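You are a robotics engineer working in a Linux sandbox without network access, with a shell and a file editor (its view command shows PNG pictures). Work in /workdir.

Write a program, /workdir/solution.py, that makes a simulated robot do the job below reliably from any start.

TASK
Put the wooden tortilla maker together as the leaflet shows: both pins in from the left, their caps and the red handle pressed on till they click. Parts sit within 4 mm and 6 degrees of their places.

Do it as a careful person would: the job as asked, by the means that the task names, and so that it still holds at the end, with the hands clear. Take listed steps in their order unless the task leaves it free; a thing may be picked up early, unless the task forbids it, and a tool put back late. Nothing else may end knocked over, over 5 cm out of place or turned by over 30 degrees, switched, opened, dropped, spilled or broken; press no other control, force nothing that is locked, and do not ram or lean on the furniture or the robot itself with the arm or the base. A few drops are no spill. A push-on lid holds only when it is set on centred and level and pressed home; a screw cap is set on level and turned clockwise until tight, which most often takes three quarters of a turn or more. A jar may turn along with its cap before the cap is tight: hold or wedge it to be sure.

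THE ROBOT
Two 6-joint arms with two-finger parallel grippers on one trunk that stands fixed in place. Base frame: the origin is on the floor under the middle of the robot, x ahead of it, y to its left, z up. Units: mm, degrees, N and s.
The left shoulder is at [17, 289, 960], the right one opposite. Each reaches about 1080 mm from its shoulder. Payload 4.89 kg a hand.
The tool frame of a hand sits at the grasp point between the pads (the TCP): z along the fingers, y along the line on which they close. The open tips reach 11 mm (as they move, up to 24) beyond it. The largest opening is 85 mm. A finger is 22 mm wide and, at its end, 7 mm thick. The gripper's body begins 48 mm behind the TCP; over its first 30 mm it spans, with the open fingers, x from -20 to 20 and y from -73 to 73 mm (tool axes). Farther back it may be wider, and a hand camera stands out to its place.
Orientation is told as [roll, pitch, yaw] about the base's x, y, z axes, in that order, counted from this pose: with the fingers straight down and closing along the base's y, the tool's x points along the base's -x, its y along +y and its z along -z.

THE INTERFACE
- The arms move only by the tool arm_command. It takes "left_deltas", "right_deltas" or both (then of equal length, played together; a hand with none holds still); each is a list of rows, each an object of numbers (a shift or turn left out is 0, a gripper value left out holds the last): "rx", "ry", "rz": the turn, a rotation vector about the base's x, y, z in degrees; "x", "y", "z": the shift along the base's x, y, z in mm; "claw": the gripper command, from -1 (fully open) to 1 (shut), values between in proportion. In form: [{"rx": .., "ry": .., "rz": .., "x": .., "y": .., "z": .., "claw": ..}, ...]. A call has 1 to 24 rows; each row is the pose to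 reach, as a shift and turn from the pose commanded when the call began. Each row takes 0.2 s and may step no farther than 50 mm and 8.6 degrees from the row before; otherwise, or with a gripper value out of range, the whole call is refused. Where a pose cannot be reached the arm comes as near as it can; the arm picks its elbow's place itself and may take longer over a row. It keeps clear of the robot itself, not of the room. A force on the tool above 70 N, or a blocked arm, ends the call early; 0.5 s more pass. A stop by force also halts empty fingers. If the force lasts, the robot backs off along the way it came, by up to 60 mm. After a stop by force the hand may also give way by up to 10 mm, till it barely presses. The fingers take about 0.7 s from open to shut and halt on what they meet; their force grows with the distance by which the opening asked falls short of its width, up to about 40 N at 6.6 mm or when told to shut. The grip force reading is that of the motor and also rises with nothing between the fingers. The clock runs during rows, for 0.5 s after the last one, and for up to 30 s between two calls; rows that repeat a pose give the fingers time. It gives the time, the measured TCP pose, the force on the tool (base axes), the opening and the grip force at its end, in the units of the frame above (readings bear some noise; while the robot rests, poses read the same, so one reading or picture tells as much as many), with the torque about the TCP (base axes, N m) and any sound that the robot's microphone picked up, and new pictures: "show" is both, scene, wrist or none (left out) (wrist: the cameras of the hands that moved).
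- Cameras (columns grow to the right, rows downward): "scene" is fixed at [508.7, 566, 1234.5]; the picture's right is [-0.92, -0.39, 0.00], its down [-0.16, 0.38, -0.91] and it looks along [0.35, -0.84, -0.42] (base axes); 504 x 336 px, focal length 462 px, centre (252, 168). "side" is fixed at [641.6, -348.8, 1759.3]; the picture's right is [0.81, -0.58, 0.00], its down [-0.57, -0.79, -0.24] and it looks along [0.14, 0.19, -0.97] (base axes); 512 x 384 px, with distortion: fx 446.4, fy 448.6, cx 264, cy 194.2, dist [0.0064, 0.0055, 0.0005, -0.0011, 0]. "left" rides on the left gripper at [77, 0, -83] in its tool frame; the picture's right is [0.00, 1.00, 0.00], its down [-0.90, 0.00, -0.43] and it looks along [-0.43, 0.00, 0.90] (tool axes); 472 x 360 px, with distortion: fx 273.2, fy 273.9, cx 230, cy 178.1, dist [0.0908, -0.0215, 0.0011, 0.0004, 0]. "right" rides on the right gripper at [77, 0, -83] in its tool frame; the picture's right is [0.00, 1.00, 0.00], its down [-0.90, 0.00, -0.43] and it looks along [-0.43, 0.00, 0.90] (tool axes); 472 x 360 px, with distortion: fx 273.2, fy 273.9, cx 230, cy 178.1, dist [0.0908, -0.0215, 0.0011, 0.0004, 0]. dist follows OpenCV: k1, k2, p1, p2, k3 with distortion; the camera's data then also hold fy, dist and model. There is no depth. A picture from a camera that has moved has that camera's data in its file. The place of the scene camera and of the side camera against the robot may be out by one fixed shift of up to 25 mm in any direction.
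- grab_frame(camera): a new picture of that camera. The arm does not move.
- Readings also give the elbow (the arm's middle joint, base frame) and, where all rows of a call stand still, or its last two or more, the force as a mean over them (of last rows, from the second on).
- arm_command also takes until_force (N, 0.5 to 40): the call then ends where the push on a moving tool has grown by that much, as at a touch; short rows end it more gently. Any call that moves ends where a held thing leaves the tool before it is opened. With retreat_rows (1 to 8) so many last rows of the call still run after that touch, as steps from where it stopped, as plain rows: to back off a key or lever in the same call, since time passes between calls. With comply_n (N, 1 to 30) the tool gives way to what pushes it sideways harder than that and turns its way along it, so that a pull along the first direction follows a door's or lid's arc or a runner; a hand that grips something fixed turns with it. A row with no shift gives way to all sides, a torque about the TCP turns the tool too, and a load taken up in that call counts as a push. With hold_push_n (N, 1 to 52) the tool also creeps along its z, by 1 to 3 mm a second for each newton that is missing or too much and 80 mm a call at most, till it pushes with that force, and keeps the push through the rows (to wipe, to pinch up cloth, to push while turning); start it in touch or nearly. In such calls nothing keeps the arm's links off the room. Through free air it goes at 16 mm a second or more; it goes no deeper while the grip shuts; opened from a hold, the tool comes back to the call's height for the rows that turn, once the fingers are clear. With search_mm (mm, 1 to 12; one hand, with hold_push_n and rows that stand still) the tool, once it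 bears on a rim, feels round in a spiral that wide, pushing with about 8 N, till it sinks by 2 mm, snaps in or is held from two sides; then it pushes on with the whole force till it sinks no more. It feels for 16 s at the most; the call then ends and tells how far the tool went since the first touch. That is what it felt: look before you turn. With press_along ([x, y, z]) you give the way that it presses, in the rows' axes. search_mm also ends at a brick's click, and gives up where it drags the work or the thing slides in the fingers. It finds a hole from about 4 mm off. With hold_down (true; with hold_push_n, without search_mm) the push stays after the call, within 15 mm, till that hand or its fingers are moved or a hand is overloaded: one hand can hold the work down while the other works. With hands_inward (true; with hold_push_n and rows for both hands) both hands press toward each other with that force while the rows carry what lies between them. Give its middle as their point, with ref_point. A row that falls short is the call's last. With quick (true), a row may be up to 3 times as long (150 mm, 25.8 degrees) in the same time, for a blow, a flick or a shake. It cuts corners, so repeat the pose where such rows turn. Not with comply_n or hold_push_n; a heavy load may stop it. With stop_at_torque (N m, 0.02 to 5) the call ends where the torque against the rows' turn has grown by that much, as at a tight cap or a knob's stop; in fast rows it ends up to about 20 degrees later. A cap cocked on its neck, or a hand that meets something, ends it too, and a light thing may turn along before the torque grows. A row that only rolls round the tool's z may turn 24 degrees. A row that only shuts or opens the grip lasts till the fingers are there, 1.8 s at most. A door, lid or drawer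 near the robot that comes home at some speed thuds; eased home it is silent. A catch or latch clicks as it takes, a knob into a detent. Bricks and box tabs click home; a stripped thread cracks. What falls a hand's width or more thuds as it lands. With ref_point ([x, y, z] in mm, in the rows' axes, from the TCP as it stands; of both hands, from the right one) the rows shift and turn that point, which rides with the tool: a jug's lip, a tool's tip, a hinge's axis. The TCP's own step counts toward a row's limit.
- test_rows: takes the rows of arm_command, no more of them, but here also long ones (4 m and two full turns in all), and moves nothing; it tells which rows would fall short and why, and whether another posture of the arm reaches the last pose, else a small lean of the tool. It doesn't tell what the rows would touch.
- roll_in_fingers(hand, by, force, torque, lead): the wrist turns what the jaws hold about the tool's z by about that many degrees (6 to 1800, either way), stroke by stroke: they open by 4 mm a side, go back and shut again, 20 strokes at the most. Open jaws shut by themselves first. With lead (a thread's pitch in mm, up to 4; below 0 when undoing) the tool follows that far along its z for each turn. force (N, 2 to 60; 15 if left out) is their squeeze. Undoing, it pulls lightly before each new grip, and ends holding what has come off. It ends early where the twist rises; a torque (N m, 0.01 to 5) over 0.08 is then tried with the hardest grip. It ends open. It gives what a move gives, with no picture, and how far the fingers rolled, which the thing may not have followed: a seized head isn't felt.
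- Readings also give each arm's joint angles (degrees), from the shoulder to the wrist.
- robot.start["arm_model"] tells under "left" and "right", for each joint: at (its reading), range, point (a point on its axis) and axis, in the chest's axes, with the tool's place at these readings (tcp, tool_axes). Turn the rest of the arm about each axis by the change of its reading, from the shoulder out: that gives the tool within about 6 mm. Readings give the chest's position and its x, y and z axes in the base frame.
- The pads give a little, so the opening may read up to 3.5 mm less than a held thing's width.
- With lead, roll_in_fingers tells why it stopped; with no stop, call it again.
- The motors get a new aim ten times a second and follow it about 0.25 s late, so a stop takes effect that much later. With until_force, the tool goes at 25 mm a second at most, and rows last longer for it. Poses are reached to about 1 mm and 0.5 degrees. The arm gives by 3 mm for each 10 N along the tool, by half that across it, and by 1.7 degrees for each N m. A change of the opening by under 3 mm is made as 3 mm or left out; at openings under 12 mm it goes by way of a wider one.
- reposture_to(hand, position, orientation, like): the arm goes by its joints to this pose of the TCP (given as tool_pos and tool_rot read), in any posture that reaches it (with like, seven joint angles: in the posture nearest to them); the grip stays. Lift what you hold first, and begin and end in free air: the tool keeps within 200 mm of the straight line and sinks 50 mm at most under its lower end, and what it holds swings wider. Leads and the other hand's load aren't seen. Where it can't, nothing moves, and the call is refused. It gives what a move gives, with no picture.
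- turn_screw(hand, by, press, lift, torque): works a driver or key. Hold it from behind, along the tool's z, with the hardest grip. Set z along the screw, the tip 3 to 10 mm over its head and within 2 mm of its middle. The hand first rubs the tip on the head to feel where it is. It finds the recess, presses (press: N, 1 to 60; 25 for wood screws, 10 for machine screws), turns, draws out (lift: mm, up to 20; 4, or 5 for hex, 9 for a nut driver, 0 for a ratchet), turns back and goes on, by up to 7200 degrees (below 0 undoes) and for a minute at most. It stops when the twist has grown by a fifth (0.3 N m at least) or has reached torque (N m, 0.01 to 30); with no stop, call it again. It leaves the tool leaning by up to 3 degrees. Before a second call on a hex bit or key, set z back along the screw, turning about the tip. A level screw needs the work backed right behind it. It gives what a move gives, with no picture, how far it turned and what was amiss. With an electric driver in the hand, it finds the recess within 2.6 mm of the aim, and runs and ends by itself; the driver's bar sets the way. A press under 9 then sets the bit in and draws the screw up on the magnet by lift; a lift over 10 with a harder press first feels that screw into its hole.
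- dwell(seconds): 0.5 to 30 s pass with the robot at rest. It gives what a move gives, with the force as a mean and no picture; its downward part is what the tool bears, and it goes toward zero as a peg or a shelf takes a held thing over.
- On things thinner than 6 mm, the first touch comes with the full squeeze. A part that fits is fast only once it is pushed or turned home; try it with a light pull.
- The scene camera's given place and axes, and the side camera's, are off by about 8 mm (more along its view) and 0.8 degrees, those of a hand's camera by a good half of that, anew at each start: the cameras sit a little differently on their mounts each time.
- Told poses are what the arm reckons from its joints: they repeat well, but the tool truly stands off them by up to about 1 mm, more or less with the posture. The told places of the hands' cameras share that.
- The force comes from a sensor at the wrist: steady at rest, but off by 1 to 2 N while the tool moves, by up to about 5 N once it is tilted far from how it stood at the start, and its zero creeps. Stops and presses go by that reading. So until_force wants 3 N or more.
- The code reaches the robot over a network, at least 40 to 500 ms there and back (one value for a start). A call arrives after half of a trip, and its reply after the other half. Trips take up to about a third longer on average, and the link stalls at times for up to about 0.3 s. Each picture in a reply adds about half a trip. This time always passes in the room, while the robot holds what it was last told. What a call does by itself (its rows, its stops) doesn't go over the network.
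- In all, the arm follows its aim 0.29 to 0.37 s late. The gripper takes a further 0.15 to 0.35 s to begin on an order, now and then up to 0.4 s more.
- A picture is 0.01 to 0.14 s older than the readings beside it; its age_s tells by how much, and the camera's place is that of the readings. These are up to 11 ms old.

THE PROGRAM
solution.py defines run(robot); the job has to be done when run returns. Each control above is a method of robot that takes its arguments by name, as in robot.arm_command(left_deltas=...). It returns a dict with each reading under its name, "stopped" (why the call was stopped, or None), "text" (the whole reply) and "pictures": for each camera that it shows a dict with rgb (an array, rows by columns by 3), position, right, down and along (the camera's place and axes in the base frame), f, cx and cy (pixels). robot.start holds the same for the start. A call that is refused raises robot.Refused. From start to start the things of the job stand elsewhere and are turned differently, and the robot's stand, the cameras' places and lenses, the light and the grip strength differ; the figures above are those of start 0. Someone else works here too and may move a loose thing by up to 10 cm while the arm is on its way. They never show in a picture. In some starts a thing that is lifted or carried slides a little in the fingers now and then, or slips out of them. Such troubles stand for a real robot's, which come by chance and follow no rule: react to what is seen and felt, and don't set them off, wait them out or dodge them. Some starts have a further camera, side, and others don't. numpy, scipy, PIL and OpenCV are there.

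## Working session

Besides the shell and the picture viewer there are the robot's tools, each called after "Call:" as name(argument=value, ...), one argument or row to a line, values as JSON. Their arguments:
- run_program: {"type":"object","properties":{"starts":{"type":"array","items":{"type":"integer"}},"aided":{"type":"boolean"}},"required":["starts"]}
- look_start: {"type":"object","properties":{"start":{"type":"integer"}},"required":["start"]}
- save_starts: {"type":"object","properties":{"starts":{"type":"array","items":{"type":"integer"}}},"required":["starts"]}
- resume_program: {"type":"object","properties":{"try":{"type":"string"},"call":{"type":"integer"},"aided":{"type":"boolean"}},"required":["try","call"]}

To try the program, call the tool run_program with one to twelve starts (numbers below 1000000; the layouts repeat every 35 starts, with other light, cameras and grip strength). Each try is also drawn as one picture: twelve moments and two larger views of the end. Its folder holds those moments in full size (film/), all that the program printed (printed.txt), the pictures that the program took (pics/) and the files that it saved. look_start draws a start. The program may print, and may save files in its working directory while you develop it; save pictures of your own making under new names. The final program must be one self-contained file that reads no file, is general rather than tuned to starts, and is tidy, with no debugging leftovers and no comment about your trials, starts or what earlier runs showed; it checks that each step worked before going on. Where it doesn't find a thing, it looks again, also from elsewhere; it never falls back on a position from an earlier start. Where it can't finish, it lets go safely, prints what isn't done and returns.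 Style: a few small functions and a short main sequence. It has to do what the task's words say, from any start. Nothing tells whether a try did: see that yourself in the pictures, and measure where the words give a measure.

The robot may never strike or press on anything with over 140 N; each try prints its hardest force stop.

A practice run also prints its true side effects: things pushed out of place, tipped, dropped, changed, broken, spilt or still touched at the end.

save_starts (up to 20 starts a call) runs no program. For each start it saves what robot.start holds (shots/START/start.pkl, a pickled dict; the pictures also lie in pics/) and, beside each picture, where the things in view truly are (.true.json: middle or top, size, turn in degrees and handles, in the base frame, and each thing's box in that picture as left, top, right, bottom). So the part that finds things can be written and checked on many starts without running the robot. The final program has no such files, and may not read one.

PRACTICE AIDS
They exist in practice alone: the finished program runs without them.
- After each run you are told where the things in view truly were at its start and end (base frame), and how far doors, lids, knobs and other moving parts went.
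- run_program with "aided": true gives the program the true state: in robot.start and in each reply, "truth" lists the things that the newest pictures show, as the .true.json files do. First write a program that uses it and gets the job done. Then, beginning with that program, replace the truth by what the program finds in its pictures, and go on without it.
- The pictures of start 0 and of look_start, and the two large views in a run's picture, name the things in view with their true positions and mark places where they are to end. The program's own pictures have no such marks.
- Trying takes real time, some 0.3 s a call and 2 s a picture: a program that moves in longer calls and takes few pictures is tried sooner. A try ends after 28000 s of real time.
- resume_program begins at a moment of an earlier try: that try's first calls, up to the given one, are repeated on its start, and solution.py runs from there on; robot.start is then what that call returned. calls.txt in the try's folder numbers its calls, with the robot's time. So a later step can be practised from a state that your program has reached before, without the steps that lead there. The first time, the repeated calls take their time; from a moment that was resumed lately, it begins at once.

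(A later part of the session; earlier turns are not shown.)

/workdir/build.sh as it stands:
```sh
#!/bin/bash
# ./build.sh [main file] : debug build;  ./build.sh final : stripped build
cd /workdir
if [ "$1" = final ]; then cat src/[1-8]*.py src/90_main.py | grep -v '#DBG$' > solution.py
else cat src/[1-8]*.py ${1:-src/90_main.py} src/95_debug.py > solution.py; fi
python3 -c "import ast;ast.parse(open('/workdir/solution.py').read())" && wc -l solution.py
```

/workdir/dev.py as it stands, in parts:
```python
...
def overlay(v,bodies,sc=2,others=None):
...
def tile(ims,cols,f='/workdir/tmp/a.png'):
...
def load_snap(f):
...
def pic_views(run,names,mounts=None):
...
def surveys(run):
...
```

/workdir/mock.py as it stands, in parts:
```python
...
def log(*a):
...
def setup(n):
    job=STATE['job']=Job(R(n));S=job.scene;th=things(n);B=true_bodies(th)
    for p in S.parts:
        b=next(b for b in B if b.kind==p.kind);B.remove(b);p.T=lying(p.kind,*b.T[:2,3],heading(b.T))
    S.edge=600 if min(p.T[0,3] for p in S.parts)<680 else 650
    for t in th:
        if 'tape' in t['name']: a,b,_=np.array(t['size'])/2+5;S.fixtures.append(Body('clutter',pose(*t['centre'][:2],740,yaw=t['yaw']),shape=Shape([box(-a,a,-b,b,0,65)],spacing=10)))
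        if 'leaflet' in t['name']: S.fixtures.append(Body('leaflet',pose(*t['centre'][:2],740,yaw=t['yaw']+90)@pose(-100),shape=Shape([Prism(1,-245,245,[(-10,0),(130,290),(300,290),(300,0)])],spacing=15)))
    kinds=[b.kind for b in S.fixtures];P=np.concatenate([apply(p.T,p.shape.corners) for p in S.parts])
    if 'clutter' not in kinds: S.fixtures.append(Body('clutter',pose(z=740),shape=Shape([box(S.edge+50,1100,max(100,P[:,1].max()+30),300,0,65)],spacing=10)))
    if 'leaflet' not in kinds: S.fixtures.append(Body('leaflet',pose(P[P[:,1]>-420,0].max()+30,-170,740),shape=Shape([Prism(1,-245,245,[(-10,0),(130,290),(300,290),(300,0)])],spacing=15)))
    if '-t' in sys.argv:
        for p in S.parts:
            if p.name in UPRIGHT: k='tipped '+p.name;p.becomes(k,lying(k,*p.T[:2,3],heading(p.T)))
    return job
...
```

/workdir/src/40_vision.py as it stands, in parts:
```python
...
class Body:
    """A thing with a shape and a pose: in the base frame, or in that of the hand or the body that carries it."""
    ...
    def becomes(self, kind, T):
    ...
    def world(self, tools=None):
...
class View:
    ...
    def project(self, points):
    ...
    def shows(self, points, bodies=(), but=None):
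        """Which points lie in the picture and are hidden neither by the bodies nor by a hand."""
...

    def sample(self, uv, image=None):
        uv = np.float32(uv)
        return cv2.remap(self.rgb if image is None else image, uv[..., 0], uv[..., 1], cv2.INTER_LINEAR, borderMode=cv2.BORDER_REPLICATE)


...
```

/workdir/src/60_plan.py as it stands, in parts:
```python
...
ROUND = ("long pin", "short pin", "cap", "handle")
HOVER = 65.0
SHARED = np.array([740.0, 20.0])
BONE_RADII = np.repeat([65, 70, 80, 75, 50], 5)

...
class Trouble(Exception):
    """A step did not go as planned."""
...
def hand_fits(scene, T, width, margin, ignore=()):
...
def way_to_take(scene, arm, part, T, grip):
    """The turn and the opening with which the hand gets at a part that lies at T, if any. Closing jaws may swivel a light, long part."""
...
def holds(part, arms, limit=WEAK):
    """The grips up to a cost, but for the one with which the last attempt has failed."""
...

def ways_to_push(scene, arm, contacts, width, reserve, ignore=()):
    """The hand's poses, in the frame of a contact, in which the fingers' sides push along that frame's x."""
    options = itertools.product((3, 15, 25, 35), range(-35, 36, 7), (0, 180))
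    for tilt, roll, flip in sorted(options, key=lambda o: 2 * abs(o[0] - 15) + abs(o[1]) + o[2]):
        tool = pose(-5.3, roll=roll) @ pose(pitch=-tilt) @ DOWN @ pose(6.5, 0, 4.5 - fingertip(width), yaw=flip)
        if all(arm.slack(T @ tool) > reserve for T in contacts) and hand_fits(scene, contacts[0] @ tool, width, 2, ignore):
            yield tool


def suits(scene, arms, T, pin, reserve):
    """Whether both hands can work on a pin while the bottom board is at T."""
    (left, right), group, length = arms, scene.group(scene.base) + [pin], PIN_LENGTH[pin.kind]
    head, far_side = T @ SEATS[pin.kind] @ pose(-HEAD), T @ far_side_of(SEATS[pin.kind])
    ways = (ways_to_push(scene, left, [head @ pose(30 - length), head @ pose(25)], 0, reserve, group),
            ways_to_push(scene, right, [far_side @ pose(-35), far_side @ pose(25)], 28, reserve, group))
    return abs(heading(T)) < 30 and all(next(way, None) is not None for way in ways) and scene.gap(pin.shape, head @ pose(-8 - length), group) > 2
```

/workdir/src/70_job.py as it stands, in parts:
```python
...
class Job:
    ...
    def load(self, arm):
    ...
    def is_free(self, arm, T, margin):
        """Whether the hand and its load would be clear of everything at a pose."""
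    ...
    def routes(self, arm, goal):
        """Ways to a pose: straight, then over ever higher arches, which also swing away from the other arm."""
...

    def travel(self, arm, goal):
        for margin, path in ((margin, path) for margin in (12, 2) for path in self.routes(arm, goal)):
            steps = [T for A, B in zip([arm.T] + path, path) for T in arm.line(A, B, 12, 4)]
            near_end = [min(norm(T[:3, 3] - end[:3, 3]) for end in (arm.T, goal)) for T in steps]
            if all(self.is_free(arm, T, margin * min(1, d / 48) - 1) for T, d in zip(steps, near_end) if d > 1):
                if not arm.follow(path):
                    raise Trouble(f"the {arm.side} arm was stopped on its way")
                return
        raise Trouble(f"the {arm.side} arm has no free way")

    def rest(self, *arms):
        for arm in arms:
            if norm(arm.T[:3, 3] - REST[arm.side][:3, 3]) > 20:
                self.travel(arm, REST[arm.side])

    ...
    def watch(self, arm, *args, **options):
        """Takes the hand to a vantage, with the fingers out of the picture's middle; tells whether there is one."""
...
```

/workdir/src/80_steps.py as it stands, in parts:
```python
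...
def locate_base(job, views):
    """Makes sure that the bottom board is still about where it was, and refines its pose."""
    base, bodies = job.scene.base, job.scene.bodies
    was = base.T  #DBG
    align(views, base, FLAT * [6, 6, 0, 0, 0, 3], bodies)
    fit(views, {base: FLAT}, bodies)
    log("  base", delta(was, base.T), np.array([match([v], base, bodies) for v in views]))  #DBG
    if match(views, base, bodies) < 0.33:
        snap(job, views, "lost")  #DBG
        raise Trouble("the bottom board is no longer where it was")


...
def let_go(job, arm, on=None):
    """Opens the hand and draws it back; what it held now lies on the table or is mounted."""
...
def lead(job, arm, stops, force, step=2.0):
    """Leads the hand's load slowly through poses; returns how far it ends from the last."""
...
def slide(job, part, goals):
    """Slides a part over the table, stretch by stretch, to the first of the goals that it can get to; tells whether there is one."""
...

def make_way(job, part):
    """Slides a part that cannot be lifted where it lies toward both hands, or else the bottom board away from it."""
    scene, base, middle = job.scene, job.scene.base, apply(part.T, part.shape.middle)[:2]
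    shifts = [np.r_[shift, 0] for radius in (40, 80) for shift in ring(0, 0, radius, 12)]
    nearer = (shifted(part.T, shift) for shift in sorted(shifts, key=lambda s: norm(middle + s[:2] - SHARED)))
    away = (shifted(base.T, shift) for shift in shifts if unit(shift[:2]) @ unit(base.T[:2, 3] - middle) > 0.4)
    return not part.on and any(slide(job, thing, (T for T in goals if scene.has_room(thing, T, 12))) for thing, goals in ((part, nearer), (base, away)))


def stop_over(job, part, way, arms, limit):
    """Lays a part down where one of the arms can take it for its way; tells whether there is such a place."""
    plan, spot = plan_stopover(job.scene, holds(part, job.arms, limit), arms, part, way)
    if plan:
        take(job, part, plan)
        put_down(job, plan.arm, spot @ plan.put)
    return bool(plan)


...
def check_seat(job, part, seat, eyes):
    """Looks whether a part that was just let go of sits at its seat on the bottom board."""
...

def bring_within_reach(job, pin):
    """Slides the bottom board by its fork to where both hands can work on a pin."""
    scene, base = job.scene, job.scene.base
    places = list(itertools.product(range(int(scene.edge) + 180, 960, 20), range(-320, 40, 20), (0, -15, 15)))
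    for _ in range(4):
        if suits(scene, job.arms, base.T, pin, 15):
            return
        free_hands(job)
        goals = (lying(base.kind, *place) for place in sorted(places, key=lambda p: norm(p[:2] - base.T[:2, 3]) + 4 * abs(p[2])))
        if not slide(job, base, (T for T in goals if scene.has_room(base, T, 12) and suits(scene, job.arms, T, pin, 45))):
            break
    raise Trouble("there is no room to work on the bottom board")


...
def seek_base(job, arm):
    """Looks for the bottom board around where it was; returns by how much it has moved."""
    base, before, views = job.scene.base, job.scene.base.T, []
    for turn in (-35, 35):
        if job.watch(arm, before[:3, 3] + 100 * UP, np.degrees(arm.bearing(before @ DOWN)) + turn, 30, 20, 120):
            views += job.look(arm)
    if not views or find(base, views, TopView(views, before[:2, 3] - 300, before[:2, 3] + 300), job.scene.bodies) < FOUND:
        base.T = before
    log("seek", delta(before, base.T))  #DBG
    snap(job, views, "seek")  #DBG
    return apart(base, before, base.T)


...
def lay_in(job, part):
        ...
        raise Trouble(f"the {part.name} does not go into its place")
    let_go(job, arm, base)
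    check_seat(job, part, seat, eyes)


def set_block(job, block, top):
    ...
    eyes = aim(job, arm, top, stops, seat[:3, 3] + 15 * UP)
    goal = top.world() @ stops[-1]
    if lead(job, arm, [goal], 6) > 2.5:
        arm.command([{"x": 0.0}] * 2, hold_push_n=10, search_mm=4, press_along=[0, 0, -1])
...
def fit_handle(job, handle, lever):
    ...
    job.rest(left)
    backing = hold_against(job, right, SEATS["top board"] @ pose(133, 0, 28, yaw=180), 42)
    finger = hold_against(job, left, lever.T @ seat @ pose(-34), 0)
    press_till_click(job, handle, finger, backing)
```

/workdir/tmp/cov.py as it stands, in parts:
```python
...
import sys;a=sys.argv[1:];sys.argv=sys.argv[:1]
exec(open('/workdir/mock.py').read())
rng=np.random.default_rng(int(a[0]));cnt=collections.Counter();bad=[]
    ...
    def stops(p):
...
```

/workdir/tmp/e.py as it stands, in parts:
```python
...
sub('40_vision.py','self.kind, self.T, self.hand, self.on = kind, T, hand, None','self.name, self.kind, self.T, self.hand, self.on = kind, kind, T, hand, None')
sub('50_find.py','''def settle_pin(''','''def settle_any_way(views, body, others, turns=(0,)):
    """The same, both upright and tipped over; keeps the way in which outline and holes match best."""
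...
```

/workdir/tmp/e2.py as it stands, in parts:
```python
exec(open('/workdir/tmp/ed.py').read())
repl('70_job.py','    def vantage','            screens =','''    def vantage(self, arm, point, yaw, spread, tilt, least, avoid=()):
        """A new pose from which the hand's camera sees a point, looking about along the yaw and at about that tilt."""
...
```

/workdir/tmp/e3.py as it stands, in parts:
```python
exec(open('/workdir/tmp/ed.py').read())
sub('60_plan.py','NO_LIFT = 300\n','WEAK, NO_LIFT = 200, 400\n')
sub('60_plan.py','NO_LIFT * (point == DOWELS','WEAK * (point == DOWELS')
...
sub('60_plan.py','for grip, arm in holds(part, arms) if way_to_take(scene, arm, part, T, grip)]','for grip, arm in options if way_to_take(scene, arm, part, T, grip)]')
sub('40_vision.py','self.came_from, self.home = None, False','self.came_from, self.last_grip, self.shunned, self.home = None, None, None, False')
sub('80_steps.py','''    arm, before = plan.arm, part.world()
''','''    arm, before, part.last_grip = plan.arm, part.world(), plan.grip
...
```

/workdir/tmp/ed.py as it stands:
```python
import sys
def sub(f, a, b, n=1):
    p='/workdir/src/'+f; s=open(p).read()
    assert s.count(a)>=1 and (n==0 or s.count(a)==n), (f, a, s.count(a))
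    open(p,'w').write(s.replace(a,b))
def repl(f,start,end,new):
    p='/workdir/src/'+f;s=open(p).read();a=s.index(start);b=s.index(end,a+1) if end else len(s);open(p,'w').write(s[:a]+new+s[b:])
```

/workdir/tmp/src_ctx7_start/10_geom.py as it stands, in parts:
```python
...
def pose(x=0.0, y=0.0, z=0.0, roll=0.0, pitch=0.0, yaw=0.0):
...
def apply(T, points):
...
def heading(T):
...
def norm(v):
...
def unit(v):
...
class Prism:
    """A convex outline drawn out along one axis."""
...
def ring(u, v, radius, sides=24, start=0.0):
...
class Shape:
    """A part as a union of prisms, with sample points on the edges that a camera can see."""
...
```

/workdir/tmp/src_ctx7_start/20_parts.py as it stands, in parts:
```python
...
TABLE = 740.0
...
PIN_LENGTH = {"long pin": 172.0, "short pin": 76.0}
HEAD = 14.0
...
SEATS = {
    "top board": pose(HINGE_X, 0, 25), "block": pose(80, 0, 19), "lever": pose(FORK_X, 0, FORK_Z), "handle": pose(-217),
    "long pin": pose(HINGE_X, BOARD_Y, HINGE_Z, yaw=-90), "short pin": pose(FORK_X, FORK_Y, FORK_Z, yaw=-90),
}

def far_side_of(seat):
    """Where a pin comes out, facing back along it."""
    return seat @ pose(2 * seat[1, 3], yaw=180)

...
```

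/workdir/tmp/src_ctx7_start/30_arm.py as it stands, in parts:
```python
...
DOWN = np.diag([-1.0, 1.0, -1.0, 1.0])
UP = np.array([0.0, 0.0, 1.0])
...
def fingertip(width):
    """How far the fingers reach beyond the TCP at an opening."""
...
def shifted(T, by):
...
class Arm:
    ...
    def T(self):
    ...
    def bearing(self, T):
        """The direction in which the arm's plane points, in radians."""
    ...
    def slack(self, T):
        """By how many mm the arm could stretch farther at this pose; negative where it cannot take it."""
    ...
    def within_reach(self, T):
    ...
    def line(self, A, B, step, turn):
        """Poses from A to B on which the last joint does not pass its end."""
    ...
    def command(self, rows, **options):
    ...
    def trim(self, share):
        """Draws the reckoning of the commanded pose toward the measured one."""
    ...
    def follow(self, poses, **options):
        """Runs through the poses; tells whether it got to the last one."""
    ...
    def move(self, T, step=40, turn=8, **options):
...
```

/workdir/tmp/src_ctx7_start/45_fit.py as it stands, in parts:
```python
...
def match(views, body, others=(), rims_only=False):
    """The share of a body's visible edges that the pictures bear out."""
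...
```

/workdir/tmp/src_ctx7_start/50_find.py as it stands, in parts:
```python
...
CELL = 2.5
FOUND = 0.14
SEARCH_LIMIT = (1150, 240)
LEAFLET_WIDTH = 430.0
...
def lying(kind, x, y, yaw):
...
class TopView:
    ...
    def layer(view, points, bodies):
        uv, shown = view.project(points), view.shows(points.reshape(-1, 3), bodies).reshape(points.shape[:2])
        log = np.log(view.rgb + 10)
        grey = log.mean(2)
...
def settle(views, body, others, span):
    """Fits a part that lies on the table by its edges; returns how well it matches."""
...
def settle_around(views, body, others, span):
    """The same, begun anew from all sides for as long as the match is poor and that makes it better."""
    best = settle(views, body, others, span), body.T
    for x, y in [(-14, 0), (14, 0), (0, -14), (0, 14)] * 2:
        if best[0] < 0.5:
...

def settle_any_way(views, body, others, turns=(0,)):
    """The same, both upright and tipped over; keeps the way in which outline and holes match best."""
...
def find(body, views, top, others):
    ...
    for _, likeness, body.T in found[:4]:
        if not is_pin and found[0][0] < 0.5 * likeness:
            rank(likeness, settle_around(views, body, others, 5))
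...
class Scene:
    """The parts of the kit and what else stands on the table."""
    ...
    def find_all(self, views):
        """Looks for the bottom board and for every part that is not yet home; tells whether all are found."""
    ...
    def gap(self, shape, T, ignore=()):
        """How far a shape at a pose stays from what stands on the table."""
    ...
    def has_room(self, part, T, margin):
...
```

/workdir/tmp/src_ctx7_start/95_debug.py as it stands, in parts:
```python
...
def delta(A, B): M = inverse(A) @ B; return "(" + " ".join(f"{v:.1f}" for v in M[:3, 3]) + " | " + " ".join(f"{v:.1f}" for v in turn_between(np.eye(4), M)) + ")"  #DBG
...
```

```bash
cd /workdir && grep -h -B2 "\] search" runs/02*/log.txt | cut -c1-140; cat tmp/sv.py; python3 - <<'E'
exec(open('/workdir/dev.py').read())
run='029_start65';S=surveys(run);print(S)
parts,mounts,fix,model=pickle.load(open(f'runs/{run}/cp_t79.pkl','rb'))
V=pic_views(run,S[1],mounts)
b=Body('short pin',lying('short pin',1077,79,-8))
print([(k,T[:2,3].round(),ps[0]['corners'].min(0).round(),ps[0]['corners'].max(0).round()) for k,T,ps in fix])
tile([overlay(v,[b],1.5) for v in V if v.shows(b.T[None,:3,3])[0]],2)
for n in range(35):
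    out={}
    for f in glob.glob(f'shots/{n}/pics/*.true.json'):
        for t in json.load(open(f))['things']: out[t['name']]=t['centre']
    print(n,out.get('red tape gun',[0])[0],out.get('tortilla maker leaflet',[0])[0],end=' | ')
E
```

```text
[338] lead (0.4 -0.0 14.7 | -0.1 -0.0 0.1) [-0.3 -0.4  0.8] 27.9
[341]   ! right ['the right tool went since the first touch: [-0.9, 0.1, -14.1]', 'stopped in row 2 (right hand): it sank and bears again, o
[341] search (-0.5 0.4 0.4 | -0.0 -0.0 -0.1) [-1.19 -0.43  5.75]
--
[312] lead (-0.3 0.0 14.2 | 0.2 -0.1 -0.1) [-0.3 -0.7  0.6] 28.1
[315]   ! right ['the right tool went since the first touch: [-1.1, 0.2, -13.9]', 'stopped in row 2 (right hand): it sank and bears again, o
[315] search (-0.7 0.4 0.2 | 0.3 -0.2 -0.1) [-1.04 -0.8   5.32]
--
[396] lead (0.1 -1.1 14.1 | -0.1 -0.1 0.1) [-0.1 -0.5  1.3] 28.1
[400]   ! right ['the right tool went since the first touch: [0.1, 0.7, -14.3]', 'stopped in row 2 (right hand): it sank and bears again, or
[400] search (-0.1 -0.0 -0.0 | 0.6 0.1 0.1) [-1.22 -1.37  5.57]
--
[354] lead (-0.0 -0.2 14.3 | -0.0 -0.1 -0.1) [ 0.2 -0.1 -0.8] 28.1
[372]   ! right ['the right tool went since the first touch: [-3.6, -0.3, -1.9]']
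[372] search (-3.2 -1.2 -1.0 | 0.1 -0.4 -0.8) [ 0.78 -0.35  6.99]
--
[317] lead (0.3 -0.5 13.8 | 0.0 -0.2 0.0) [-0.7 -0.4  0.8] 28.1
[336]   ! right ['the right tool went since the first touch: [-3.7, -1.4, -2.3]']
[336] search (-3.5 -2.1 -2.1 | 0.3 0.0 0.3) [-0.12 -0.37  6.78]
--
[421] lead (-0.2 0.3 13.8 | 0.1 -0.1 0.1) [-3.3 -0.4  0.8] 28.1
[440]   ! right ['the right tool went since the first touch: [-2.4, 1.3, -0.6]']
[440] search (-2.5 1.8 -0.4 | 0.1 -0.3 -0.0) [-2.55 -0.47  8.15]
--
[302] lead (0.0 -0.2 14.0 | 0.0 -0.3 0.0) [ 1.1 -1.1  0.3] 27.9
[309]   ! right ['the right tool went since the first touch: [-2.6, -1.6, -0.3]', 'stopped in row 2 (right hand): it sank and bears again, o
[309] search (-3.0 -1.3 -0.4 | -0.1 -0.7 -0.6) [ 0.12 -0.77  6.35]
--
[522] lead (0.1 0.9 13.5 | -0.2 -0.2 -0.1) [-0.4  0.4 -0.5] 28.1
[540]   ! right ['the right tool went since the first touch: [-3.2, -3.1, -1.8]']
[540] search (-3.1 -2.8 -1.5 | -0.2 -0.1 -0.9) [0.66 0.11 6.83]
--
[333] lead (0.1 0.4 15.0 | -0.1 0.2 -0.0) [-0.3  0.5  0.5] 28.1
[337]   ! right ['the right tool went since the first touch: [-0.4, 0.0, -14.1]', 'stopped in row 2 (right hand): it sank and bears again, o
[337] search (0.0 0.3 0.8 | -0.1 -0.2 -0.0) [-1.33  0.4   6.22]
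--
[316] lead (0.1 -0.5 14.2 | 0.0 0.2 -0.0) [-0.1 -0.9  0.5] 28.0
[320]   ! right ['the right tool went since the first touch: [-0.3, -0.2, -14.1]', 'stopped in row 2 (right hand): it sank and bears again, 
[320] search (0.0 -0.6 -0.2 | 0.1 -0.0 -0.1) [-0.92 -0.35  5.63]
--
[337] lead (0.2 0.5 14.0 | 0.0 0.0 0.0) [ 0.2  0.7 -0.3] 28.1
[345]   ! right ['the right tool went since the first touch: [-2.6, 0.1, -0.5]', 'stopped in row 2 (right hand): it sank and bears again, or
[345] search (-2.2 0.8 -0.4 | 0.2 -0.6 -0.1) [-0.14  0.26  6.83]
--
[368] lead (-0.0 0.0 13.1 | -0.2 -0.0 0.1) [-0.6 -0.4 -1.5] 28.1
[386]   ! right ['the right tool went since the first touch: [-4.8, -2.2, -0.9]']
[386] search (-4.7 -1.8 -0.5 | 0.1 -0.4 -0.3) [0.22 0.09 6.59]
--
[370] lead (0.4 -0.2 14.7 | -0.1 0.0 0.2) [-0.6  0.5  0.5] 27.9
[374]   ! right ['the right tool went since the first touch: [-0.9, 0.2, -14.2]', 'stopped in row 2 (right hand): it sank and bears again, o
[374] search (-0.5 0.1 0.2 | -0.1 0.0 0.1) [-0.78  0.58  5.36]
--
[350] lead (0.1 0.1 14.8 | 0.1 0.1 -0.2) [-1.3 -1.   0.7] 28.1
[354]   ! right ['the right tool went since the first touch: [0.5, 0.3, -14.1]', 'stopped in row 2 (right hand): it sank and bears again, or
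[354] search (0.3 -0.0 0.7 | -0.0 0.2 0.3) [-2.29 -1.17  5.71]
--
[548] lead (-0.1 0.1 13.9 | 0.3 -0.0 -0.0) [-0.2 -0.2 -0.5] 28.1
[556]   ! right ['the right tool went since the first touch: [-2.0, -1.2, -0.5]', 'stopped in row 2 (right hand): it sank and bears again, o
[556] search (-1.9 -1.0 -0.3 | 0.3 -0.2 -0.2) [-0.67  0.18  6.26]
--
[504] lead (0.1 0.0 14.2 | 0.0 0.1 0.2) [ 0.5 -0.1 -1.1] 28.0
[512]   ! right ['the right tool went since the first touch: [-2.3, -0.7, -0.1]', 'stopped in row 2 (right hand): it sank and bears again, o
[512] search (-2.1 0.2 0.3 | -0.1 -0.3 -0.3) [ 0.15 -0.39  6.25]
--
[385] lead (-0.4 -0.0 13.2 | -0.2 0.2 -0.2) [ 0.3 -0.1 -0.5] 28.1
[403]   ! right ['the right tool went since the first touch: [-3.8, -0.5, -1.4]']
[403] search (-3.6 -0.7 -1.3 | -0.4 -0.1 0.4) [ 0.66 -0.54  7.05]
--
[378] lead (-0.0 -0.4 13.7 | -0.5 0.1 0.2) [ 0.3 -0.9 -0.7] 27.9
[396]   ! right ['the right tool went since the first touch: [-5.3, 2.4, -0.7]']
[396] search (-4.5 2.8 -0.3 | -0.2 -0.4 3.2) [ 0.68 -0.01  6.91]
exec(open('/workdir/dev.py').read())
run=sys.argv[1];S=surveys(run);sc=Scene();M={'left':np.zeros(6),'right':np.zeros(6)}
sc.map_room(pic_views(run,S[0],M))
def log(*a): print(*a[1:],end='; ')
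def truth_error(p): return "" if p.T is None else (*p.T[:2, 3].round().astype(int).tolist(), round(heading(p.T)))
if len(sys.argv)>3:
    def vlog(*a):
        if sys.argv[3] in a[1]: print(*a)
t0=time.time();V=pic_views(run,S[int(sys.argv[2])],M);sc.find_all(V);print(time.time()-t0)
[['004_right', '006_right', '009_right', '012_right', '014_right', '019_left', '021_left', '024_left'], ['107_right', '109_right', '111_right', '114_right', '116_right', '120_left', '122_left', '124_left'], ['381_right', '383_right', '385_right', '387_right', '389_right', '392_left', '394_left', '396_left']]
[('floor', array([652.,   0.]), array([ -400., -1000.,   -60.]), array([  6., 600., -50.])), ('leaflet', array([1125., -290.]), array([ -10., -245.,    0.]), array([300., 245., 290.])), ('clutter', array([0., 0.]), array([718., 118.,   0.]), array([1098.,  242.,   65.]))]
0 866.0 0 | 1 0 0 | 2 0 0 | 3 866.0 0 | 4 866.0 0 | 5 0 0 | 6 866.0 0 | 7 0 0 | 8 816.0 0 | 9 0 0 | 10 0 0 | 11 816.0 0 | 12 0 0 | 13 0 0 | 14 0 0 | 15 0 0 | 16 866.0 0 | 17 0 0 | 18 866.0 0 | 19 816.0 0 | 20 816.0 0 | 21 816.0 0 | 22 816.0 0 | 23 0 0 | 24 816.0 0 | 25 0 0 | 26 866.0 0 | 27 0 0 | 28 916.0 0 | 29 0 0 | 30 0 0 | 31 866.0 0 | 32 0 0 | 33 866.0 0 | 34 0 0 | 
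```

View /workdir/tmp/a.png

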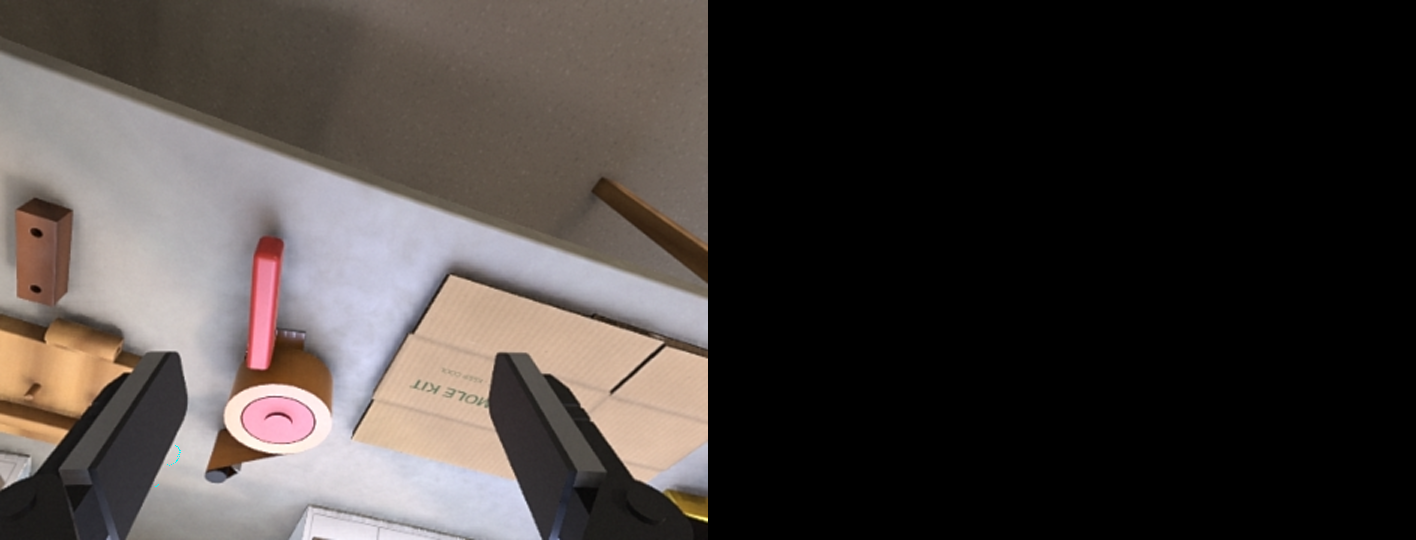

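```bash
cd /workdir && cat > tmp/e4.py <<'E'
exec(open('/workdir/tmp/ed.py').read())
# finger margin
sub('50_find.py','''        uv, shown = view.project(points), view.shows(points.reshape(-1, 3), bodies).reshape(points.shape[:2])
''','''        uv, shown = view.project(points), view.shows_well(points.reshape(-1, 3), bodies).reshape(points.shape[:2])
''')
sub('40_vision.py','''    def sample(self''','''    def shows_well(self, points, bodies):
        """The same without the points that the blur of a hand's outline reaches."""
        shown, camera = self.shows(points, bodies), self.camera
        blur = 6 / self.picture["f"] * norm(points - camera[:3, 3])[:, None]
        for way in (camera[:3, 0], -camera[:3, 0], camera[:3, 1]):
            shown[shown] = self.shows((points + blur * way)[shown])
        return shown

    def sample(self''')
# travel
repl('70_job.py','    def travel(','    def rest(','''    def free_route(self, arm, goal):
        for margin, path in ((margin, path) for margin in (12, 2) for path in self.routes(arm, goal)):
            steps = [T for A, B in zip([arm.T] + path, path) for T in arm.line(A, B, 12, 4)]
            near_end = [min(norm(T[:3, 3] - end[:3, 3]) for end in (arm.T, goal)) for T in steps]
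            if all(self.is_free(arm, T, margin * min(1, d / 48) - 1) for T, d in zip(steps, near_end) if d > 1):
                return path
        return None

    def travel(self, arm, goal):
        """Takes the hand to a pose; out of a tight place it first rises gently."""
        path = self.free_route(arm, goal)
        if not path and arm.T[2, 3] < TABLE + 130 and not self.is_free(arm, arm.T, 1):
            arm.move(arm.within_reach(shifted(arm.aimed, 40 * UP)), step=4, until_force=15)
            path = self.free_route(arm, goal)
        if not path:
            raise Trouble(f"the {arm.side} arm has no free way")
        if not arm.follow(path):
            raise Trouble(f"the {arm.side} arm was stopped on its way")

''')
# block
repl('80_steps.py','    goal = top.world() @ stops[-1]\n','    let_go(job, arm, base)\n    check_seat(job, block','''    goal, pushes = top.world() @ stops[-1], [{"search_mm": 4}, {}]
    lead(job, arm, [goal], 6)
    while (arm.T @ block.T - goal)[2, 3] > 4:
        if not pushes:
            raise Trouble("the block does not go onto its dowels")
        arm.command([{"x": 0.0}] * 4, hold_push_n=10, press_along=[0, 0, -1], **pushes.pop())
        arm.trim(1)
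        log("search", len(pushes), delta(goal, arm.T @ block.T), arm.force)  #DBG
''')
# make way
repl('80_steps.py','def make_way(','def stop_over','''def make_way(job, part):
    """Slides a part that cannot be lifted where it lies toward both hands, or else the bottom board away from it."""
    scene, base, middle = job.scene, job.scene.base, apply(part.T, part.shape.middle)[:2]
    shifts = [np.r_[shift, 0] for radius in (30, 55, 80, 110) for shift in ring(0, 0, radius, 12)]
    nearer = [shifted(part.T, shift) for shift in sorted(shifts, key=lambda s: norm(middle + s[:2] - SHARED))]
    away = [shifted(base.T, shift) for shift in shifts if unit(shift[:2]) @ unit(base.T[:2, 3] - middle) > 0.4]
    return not part.on and any(slide(job, thing, (T for T in goals if frees(scene, job.arms, part, thing, T))) for thing, goals in ((part, nearer), (base, away)))


''')
sub('60_plan.py','''def ways_to_push(''','''def frees(scene, arms, part, thing, T):
    """Whether a thing has room at T, and the part could then be lifted."""
    was, thing.T = thing.T, T
    free = scene.has_room(thing, T, 10) and any(way_to_take(scene, arm, part, part.T, grip) for grip, arm in holds(part, arms))
    thing.T = was
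    return free


def ways_to_push(''')
repl('60_plan.py','def ways_to_push(',None,'''def ways_to_push(scene, arm, contacts, width, reserve, ignore=()):
    """The hand's poses, in the frame of a contact, in which the fingers' sides push along that frame's x."""
    options = itertools.product((3, 15, 25, 35) + (-7, -15) * (width == ASTRIDE), range(-35, 36, 7), (0, 180))
    for tilt, roll, flip in sorted(options, key=lambda o: 2 * abs(o[0] - 15) + abs(o[1]) + o[2]):
        tool = pose(-5.3, roll=roll) @ pose(pitch=-tilt) @ DOWN @ pose(6.5, 0, 4.5 - fingertip(width), yaw=flip)
        if all(arm.slack(T @ tool) > reserve for T in contacts) and hand_fits(scene, contacts[0] @ tool, width, 2, ignore):
            yield tool


def suits(scene, arms, T, part, reserve):
    """Whether both hands can work on a pin or the handle while the bottom board is at T."""
    group = scene.group(scene.base) + [part]
    if part.kind == "handle":
        works = [(T @ SEATS["lever"] @ HANDLE_END, 10, 0), (T @ BEHIND_BAR, 6, ASTRIDE)]
    else:
        seat, length = SEATS[part.kind], PIN_LENGTH[part.kind]
        works = [(T @ seat @ pose(-HEAD), length - 30, 0), (T @ far_side_of(seat), 35, 28)]
        if scene.gap(part.shape, T @ seat @ pose(-HEAD - 8 - length), group) < 2:
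            return False
    ways = (ways_to_push(scene, arm, [contact @ pose(-before), contact @ pose(25)], width, reserve, group) for arm, (contact, before, width) in zip(arms, works))
    return abs(heading(T)) < 30 and all(next(way, None) is not None for way in ways)
''')
sub('20_parts.py','''

def far_side_of''','''HANDLE_END = SEATS["handle"] @ pose(-34)
BEHIND_BAR = SEATS["top board"] @ pose(133, 0, 28, yaw=180)


def far_side_of''')
sub('60_plan.py','HOVER = 65.0\n','HOVER = 65.0\nASTRIDE = 42\n')
sub('80_steps.py','SEATS["top board"] @ pose(133, 0, 28, yaw=180), 42)','BEHIND_BAR, ASTRIDE)')
sub('80_steps.py','lever.T @ seat @ pose(-34), 0)','lever.T @ HANDLE_END, 0)')
sub('80_steps.py','''job.scene.base
    if not handle.on:''','''job.scene.base
    bring_within_reach(job, handle)
    if not handle.on:''')
repl('80_steps.py','def bring_within_reach','    scene, base','''def bring_within_reach(job, part):
    """Slides the bottom board by its fork to where both hands can work on a pin or the handle."""
''')
sub('80_steps.py','base.T, pin, 15)','base.T, part, 15)')
sub('80_steps.py','T, pin, 45)','T, part, 45)')
sub('80_steps.py','''    for turn in (-35, 35):
        if job.watch(arm, before[:3, 3] + 100 * UP, np.degrees(arm.bearing(before @ DOWN)) + turn, 30, 20, 120):
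''','''    sights = [before[:3, 3] + (0, np.copysign(aside, arm.base[1]), 100) for aside in (0, 70, 140)]
    for turn in (-35, 35):
        if any(job.watch(arm, sight, np.degrees(arm.bearing(before @ DOWN)) + turn, 30, 20, 120) for sight in sights):
''')
E
python3 tmp/e4.py; sed -n 12,24p src/20_parts.py; python3 - <<'E'
s=open('/workdir/mock.py').read()
s=s.replace("    for t in th:\n","    S.edge=next((t['centre'][0]-216 for t in th if 'tape' in t['name']),S.edge)\n    for t in th:\n",1)
open('/workdir/mock.py','w').write(s)
E
bash mk.sh; cat tmp/o1.txt tmp/o2.txt | grep -v together | sed -E 's/ drag \([^)]*\)/ D/g' | sort -n | cut -c1-90 | grep -v "[0-9] toR loL caR blR D boR leR shR shL caR haR"
```

```text
# Where the parts belong: the block on the top board, the handle on the lever, the others on the bottom board.
SEATS = {
    "top board": pose(HINGE_X, 0, 25), "block": pose(80, 0, 19), "lever": pose(FORK_X, 0, FORK_Z), "handle": pose(-217),
    "long pin": pose(HINGE_X, BOARD_Y, HINGE_Z, yaw=-90), "short pin": pose(FORK_X, FORK_Y, FORK_Z, yaw=-90),
}
HANDLE_END = SEATS["handle"] @ pose(-34)
BEHIND_BAR = SEATS["top board"] @ pose(133, 0, 28, yaw=180)


def far_side_of(seat):
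    """Where a pin comes out, facing back along it."""
    return seat @ pose(2 * seat[1, 3], yaw=180)
35
2 2 10s 647 D toR loL caR blR D boR leR shR shL caR haR
6 2 8s 613 D toR loL caR blR D boR leR shR shL caR haR
10 2 9s 621 toL toR loL caR blR D boR leR shR shL caR haR
12 2 9s 611 D toR loL caR blR D boR leR shR shL caR haR
15 2 10s 687 toL toR D boR loL caR blR D boR leR shR shL caR haR
16 2 7s 621 D toR loL caR blR D boR leR shR shL caR haR
18 2 7s 628 toL toR loL caR blR D boR leR shR shL caR haR
20 2 7s 612 toR loL caR blR leR shR shL caR haR
24 2 5s 584 toR loL caR blR leR shR shL caR haR
25 2 6s 611 D toR loL caR blR D boR leR shR shL caR haR
26 2 7s 674 toR NOVIEW D boR loL caR blR D boR leR shR shL caR haR
28 2 6s 610 D toR loL caR blR D boR leR shR shL caR haR
30 2 7s 634 D toR D boR loL caR blR D boR leR shR shL caR haR
32 2 7s 643 toR D boR loL caR blR D boR leR shR shL caR haR
34 2 6s 655 toL toR D boR loL caR blR D boR leR shR shL caR haR
```

```bash
cd /workdir && cat > tmp/sva.py <<'E'
# all saved surveys again: winner vs best rival elsewhere
exec(open('/workdir/dev.py').read())
import os
C=[]
def vlog(*a): C.append((a[1],a[2]*a[3],a[4]))
def scene_of(f):
    vs,ps,tr=pickle.load(open(f,'rb'));V,_,_=load_snap(f);sc=Scene()
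    for p,(k,T,h,on) in zip(sc.parts,ps): p.becomes(k,T);p.on=sc.base if on else None;p.home=on==2
    for k,T,pr in pickle.load(open(sorted(glob.glob(os.path.dirname(f)+'/cp_[1-9].pkl'))[0],'rb'))[2]:
        prisms=[Prism.__new__(Prism) for _ in pr]
        for p,v in zip(prisms,pr): vars(p).update(v)
        sc.fixtures.append(Body(k,T,shape=Shape(prisms,spacing=15)))
    sc.edge=sc.fixtures[0].T[0,3]
    return sc,V
if __name__=='__main__':
  for f in sorted(glob.glob(f'runs/{sys.argv[2]}_start*/s*_survey.pkl'))[int(sys.argv[1])::2]:
    sc,V=scene_of(f);old=[p.T for p in sc.parts];C.clear();t0=time.time();sc.find_all(V);out=[]
    for p,T in zip(sc.parts,old):
        if p.home: continue
        if p.T is None: out.append(p.name+' MISSING');continue
        same=[q for q in sc.parts if q.name==p.name and q.T is not None and not q.on]
        if T is not None and not p.on and min(norm(q.T[:2,3]-T[:2,3]) for q in same)>5: out.append(f'{p.name} CHANGED {T[:2,3].round()}->{p.T[:2,3].round()}')
        best=max([m for k,m,xy in C if k==p.name and norm(xy-p.T[:2,3])<8],default=0)
        riv=max([(m,tuple(xy)) for k,m,xy in C if k==p.name and all(norm(xy-q.T[:2,3])>1.9*p.shape.radius+10 for q in same)],default=(0,0))
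        if riv[0]>0.55*best or best<0.3: out.append(f'{p.name} {best:.2f} vs {riv[0]:.2f}{np.array(riv[1])}')
    if out: print(f[5:-11],f'{time.time()-t0:.0f}s','; '.join(out),flush=True)
E
(timeout 570 python3 tmp/sva.py 0 '02[689]' > tmp/o1.txt 2>&1 & timeout 570 python3 tmp/sva.py 1 '02[689]' > tmp/o2.txt 2>&1; wait); cat tmp/o1.txt tmp/o2.txt; ls runs/02[689]_start*/s*_survey.pkl | wc -l
```

```text
026_start37/s001 36s top board CHANGED [1067.    1.]->[1049.    0.]; short pin 0.30 vs 0.07[1071. -194.]
026_start37/s041 25s short pin MISSING
026_start37/s044 25s short pin MISSING
026_start37/s047 29s short pin MISSING
026_start37/s050 34s short pin MISSING
026_start37/s052 22s short pin MISSING
026_start37/s054 22s short pin MISSING
026_start37/s042 29s short pin MISSING
026_start37/s045 27s short pin MISSING
026_start37/s048 19s short pin MISSING
026_start37/s051 27s short pin MISSING
026_start37/s053 24s short pin MISSING
026_start45/s001 36s long pin 0.33 vs 0.21[934.  62.]
026_start47/s001 37s cap 0.37 vs 0.21[ 738. -104.]
026_start61/s001 31s cap 0.63 vs 0.35[1078.  205.]; cap 0.60 vs 0.35[1078.  205.]
70
```

```bash
cd /workdir && cat > tmp/t1.py <<'E'
__name__='x'
exec(open('/workdir/tmp/sva.py').read())
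def vlog(*a):
    if 'top' in a[1]: print(*a)
sc,V=scene_of('runs/026_start37/s001_survey.pkl');top=sc.parts[1];T0=top.T
print(match(V,top,sc.bodies),match(V,top,[sc.base,top]+sc.fixtures))
sc.find_all(V)
tile([overlay(v,[top],1.5,sc.bodies) for v in V if v.shows(top.T[None,:3,3]-(60,0,0))[0]],2)
E
python3 tmp/t1.py
```

```text
0.8114293542673338 0.8114293542673338
    top board 0.62 0.47 [876.  -4.] 1
    top board 0.62 0.38 [972. -98.] 91
    top board 0.62 0.55 [1049.    0.] -179
    top board 0.62 0.4 [968.  95.] -89
```

View /workdir/tmp/a.png

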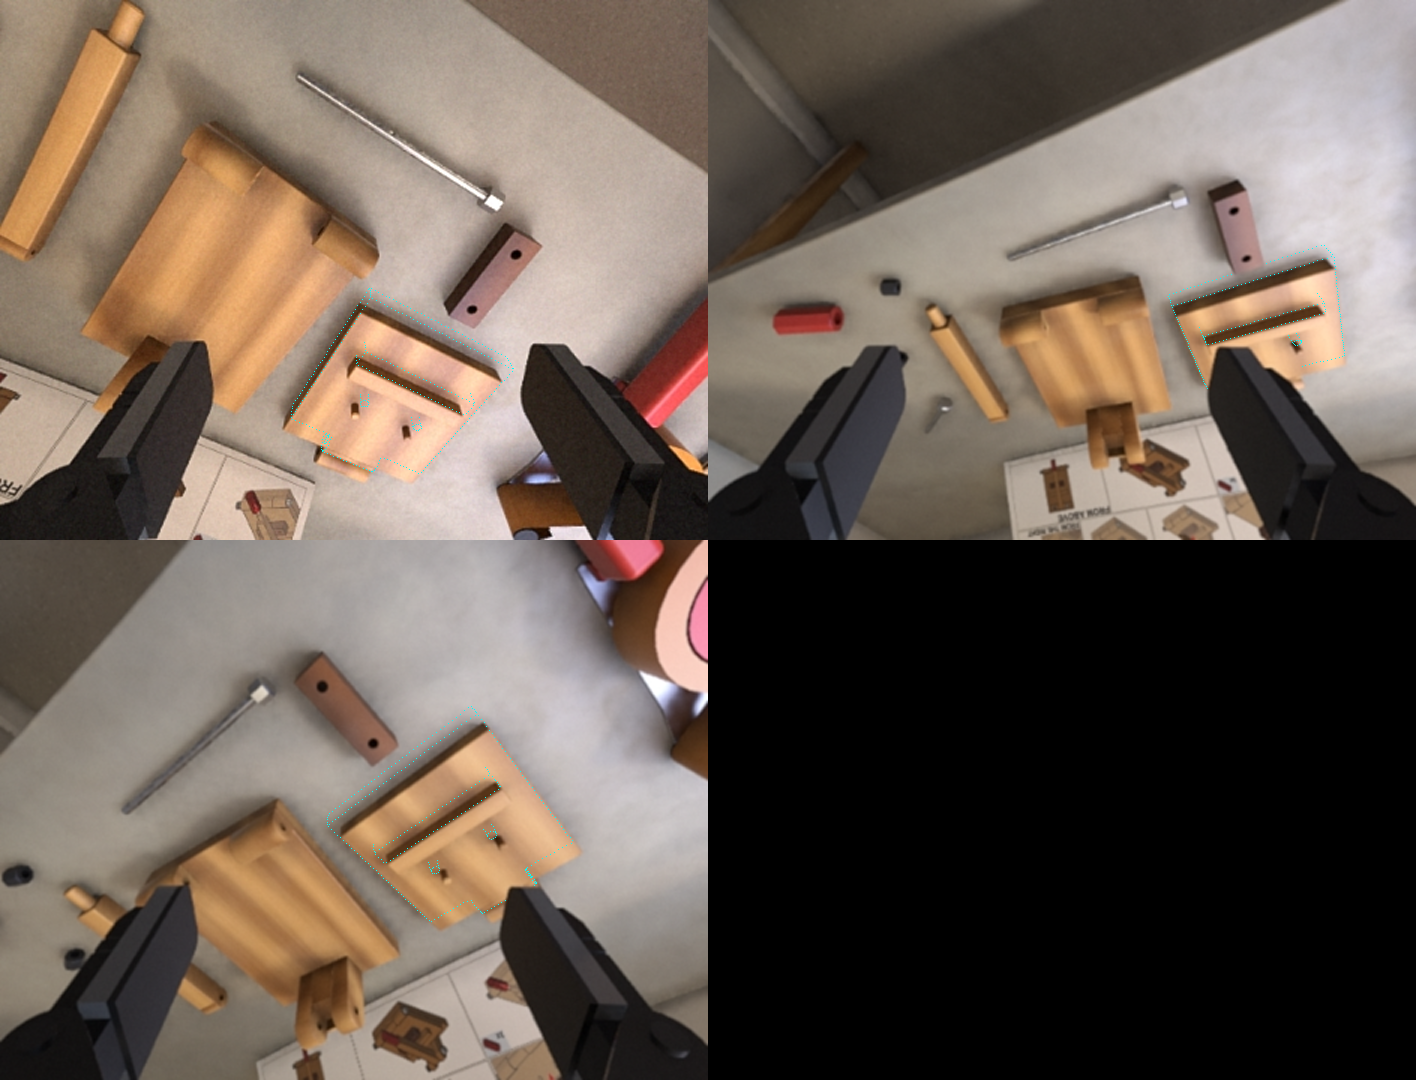

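```bash
cd /workdir && cat > tmp/e5.py <<'E'
exec(open('/workdir/tmp/ed.py').read())
sub('50_find.py','FOUND = 0.14\n','FOUND, SURE = 0.14, 0.63\n')
repl('50_find.py','    best = settle(views, body, others, span), body.T\n','def settle_any_way','''    best, T = settle(views, body, others, span), body.T
    for x, y in [(-14, 0), (14, 0), (0, -14), (0, 14)] * 2:
        if best < SURE:
            body.T = T @ pose(x, y)
            quality = settle(views, body, others, 10)
            if quality > best + 0.05:
                best, T = quality, body.T
    body.T = T
    return best


''')
sub('50_find.py','found[0][0] < 0.5 * likeness','found[0][0] < SURE * likeness')
E
python3 tmp/e5.py; python3 tmp/t1.py; python3 tmp/hp3.py; ./build.sh
```

```text
0.8114293542673338 0.8114293542673338
    top board 0.62 0.47 [876.  -4.] 1
    top board 0.62 0.38 [972. -98.] 91
    top board 0.62 0.55 [1049.    0.] -179
    top board 0.62 0.4 [968.  95.] -89
    top board 0.62 0.82 [1067.    1.] -179
026_start37/s033_hover.pkl [0.51 4.67]
026_start38/s026_hover.pkl [0.43 6.73]
026_start46/s027_hover.pkl [0.49 4.26]
026_start48/s025_hover.pkl [0.24 6.26]
026_start48/s029_hover.pkl [0.26 5.58]
028_start54/s024_hover.pkl [ 0.28 18.34]
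absent [0.02 0.27 0.36 0.46] present [[0.24 0.27 0.37 0.55 0.71]
 [0.01 0.02 0.04 0.25 4.48]]
1911 solution.py
```

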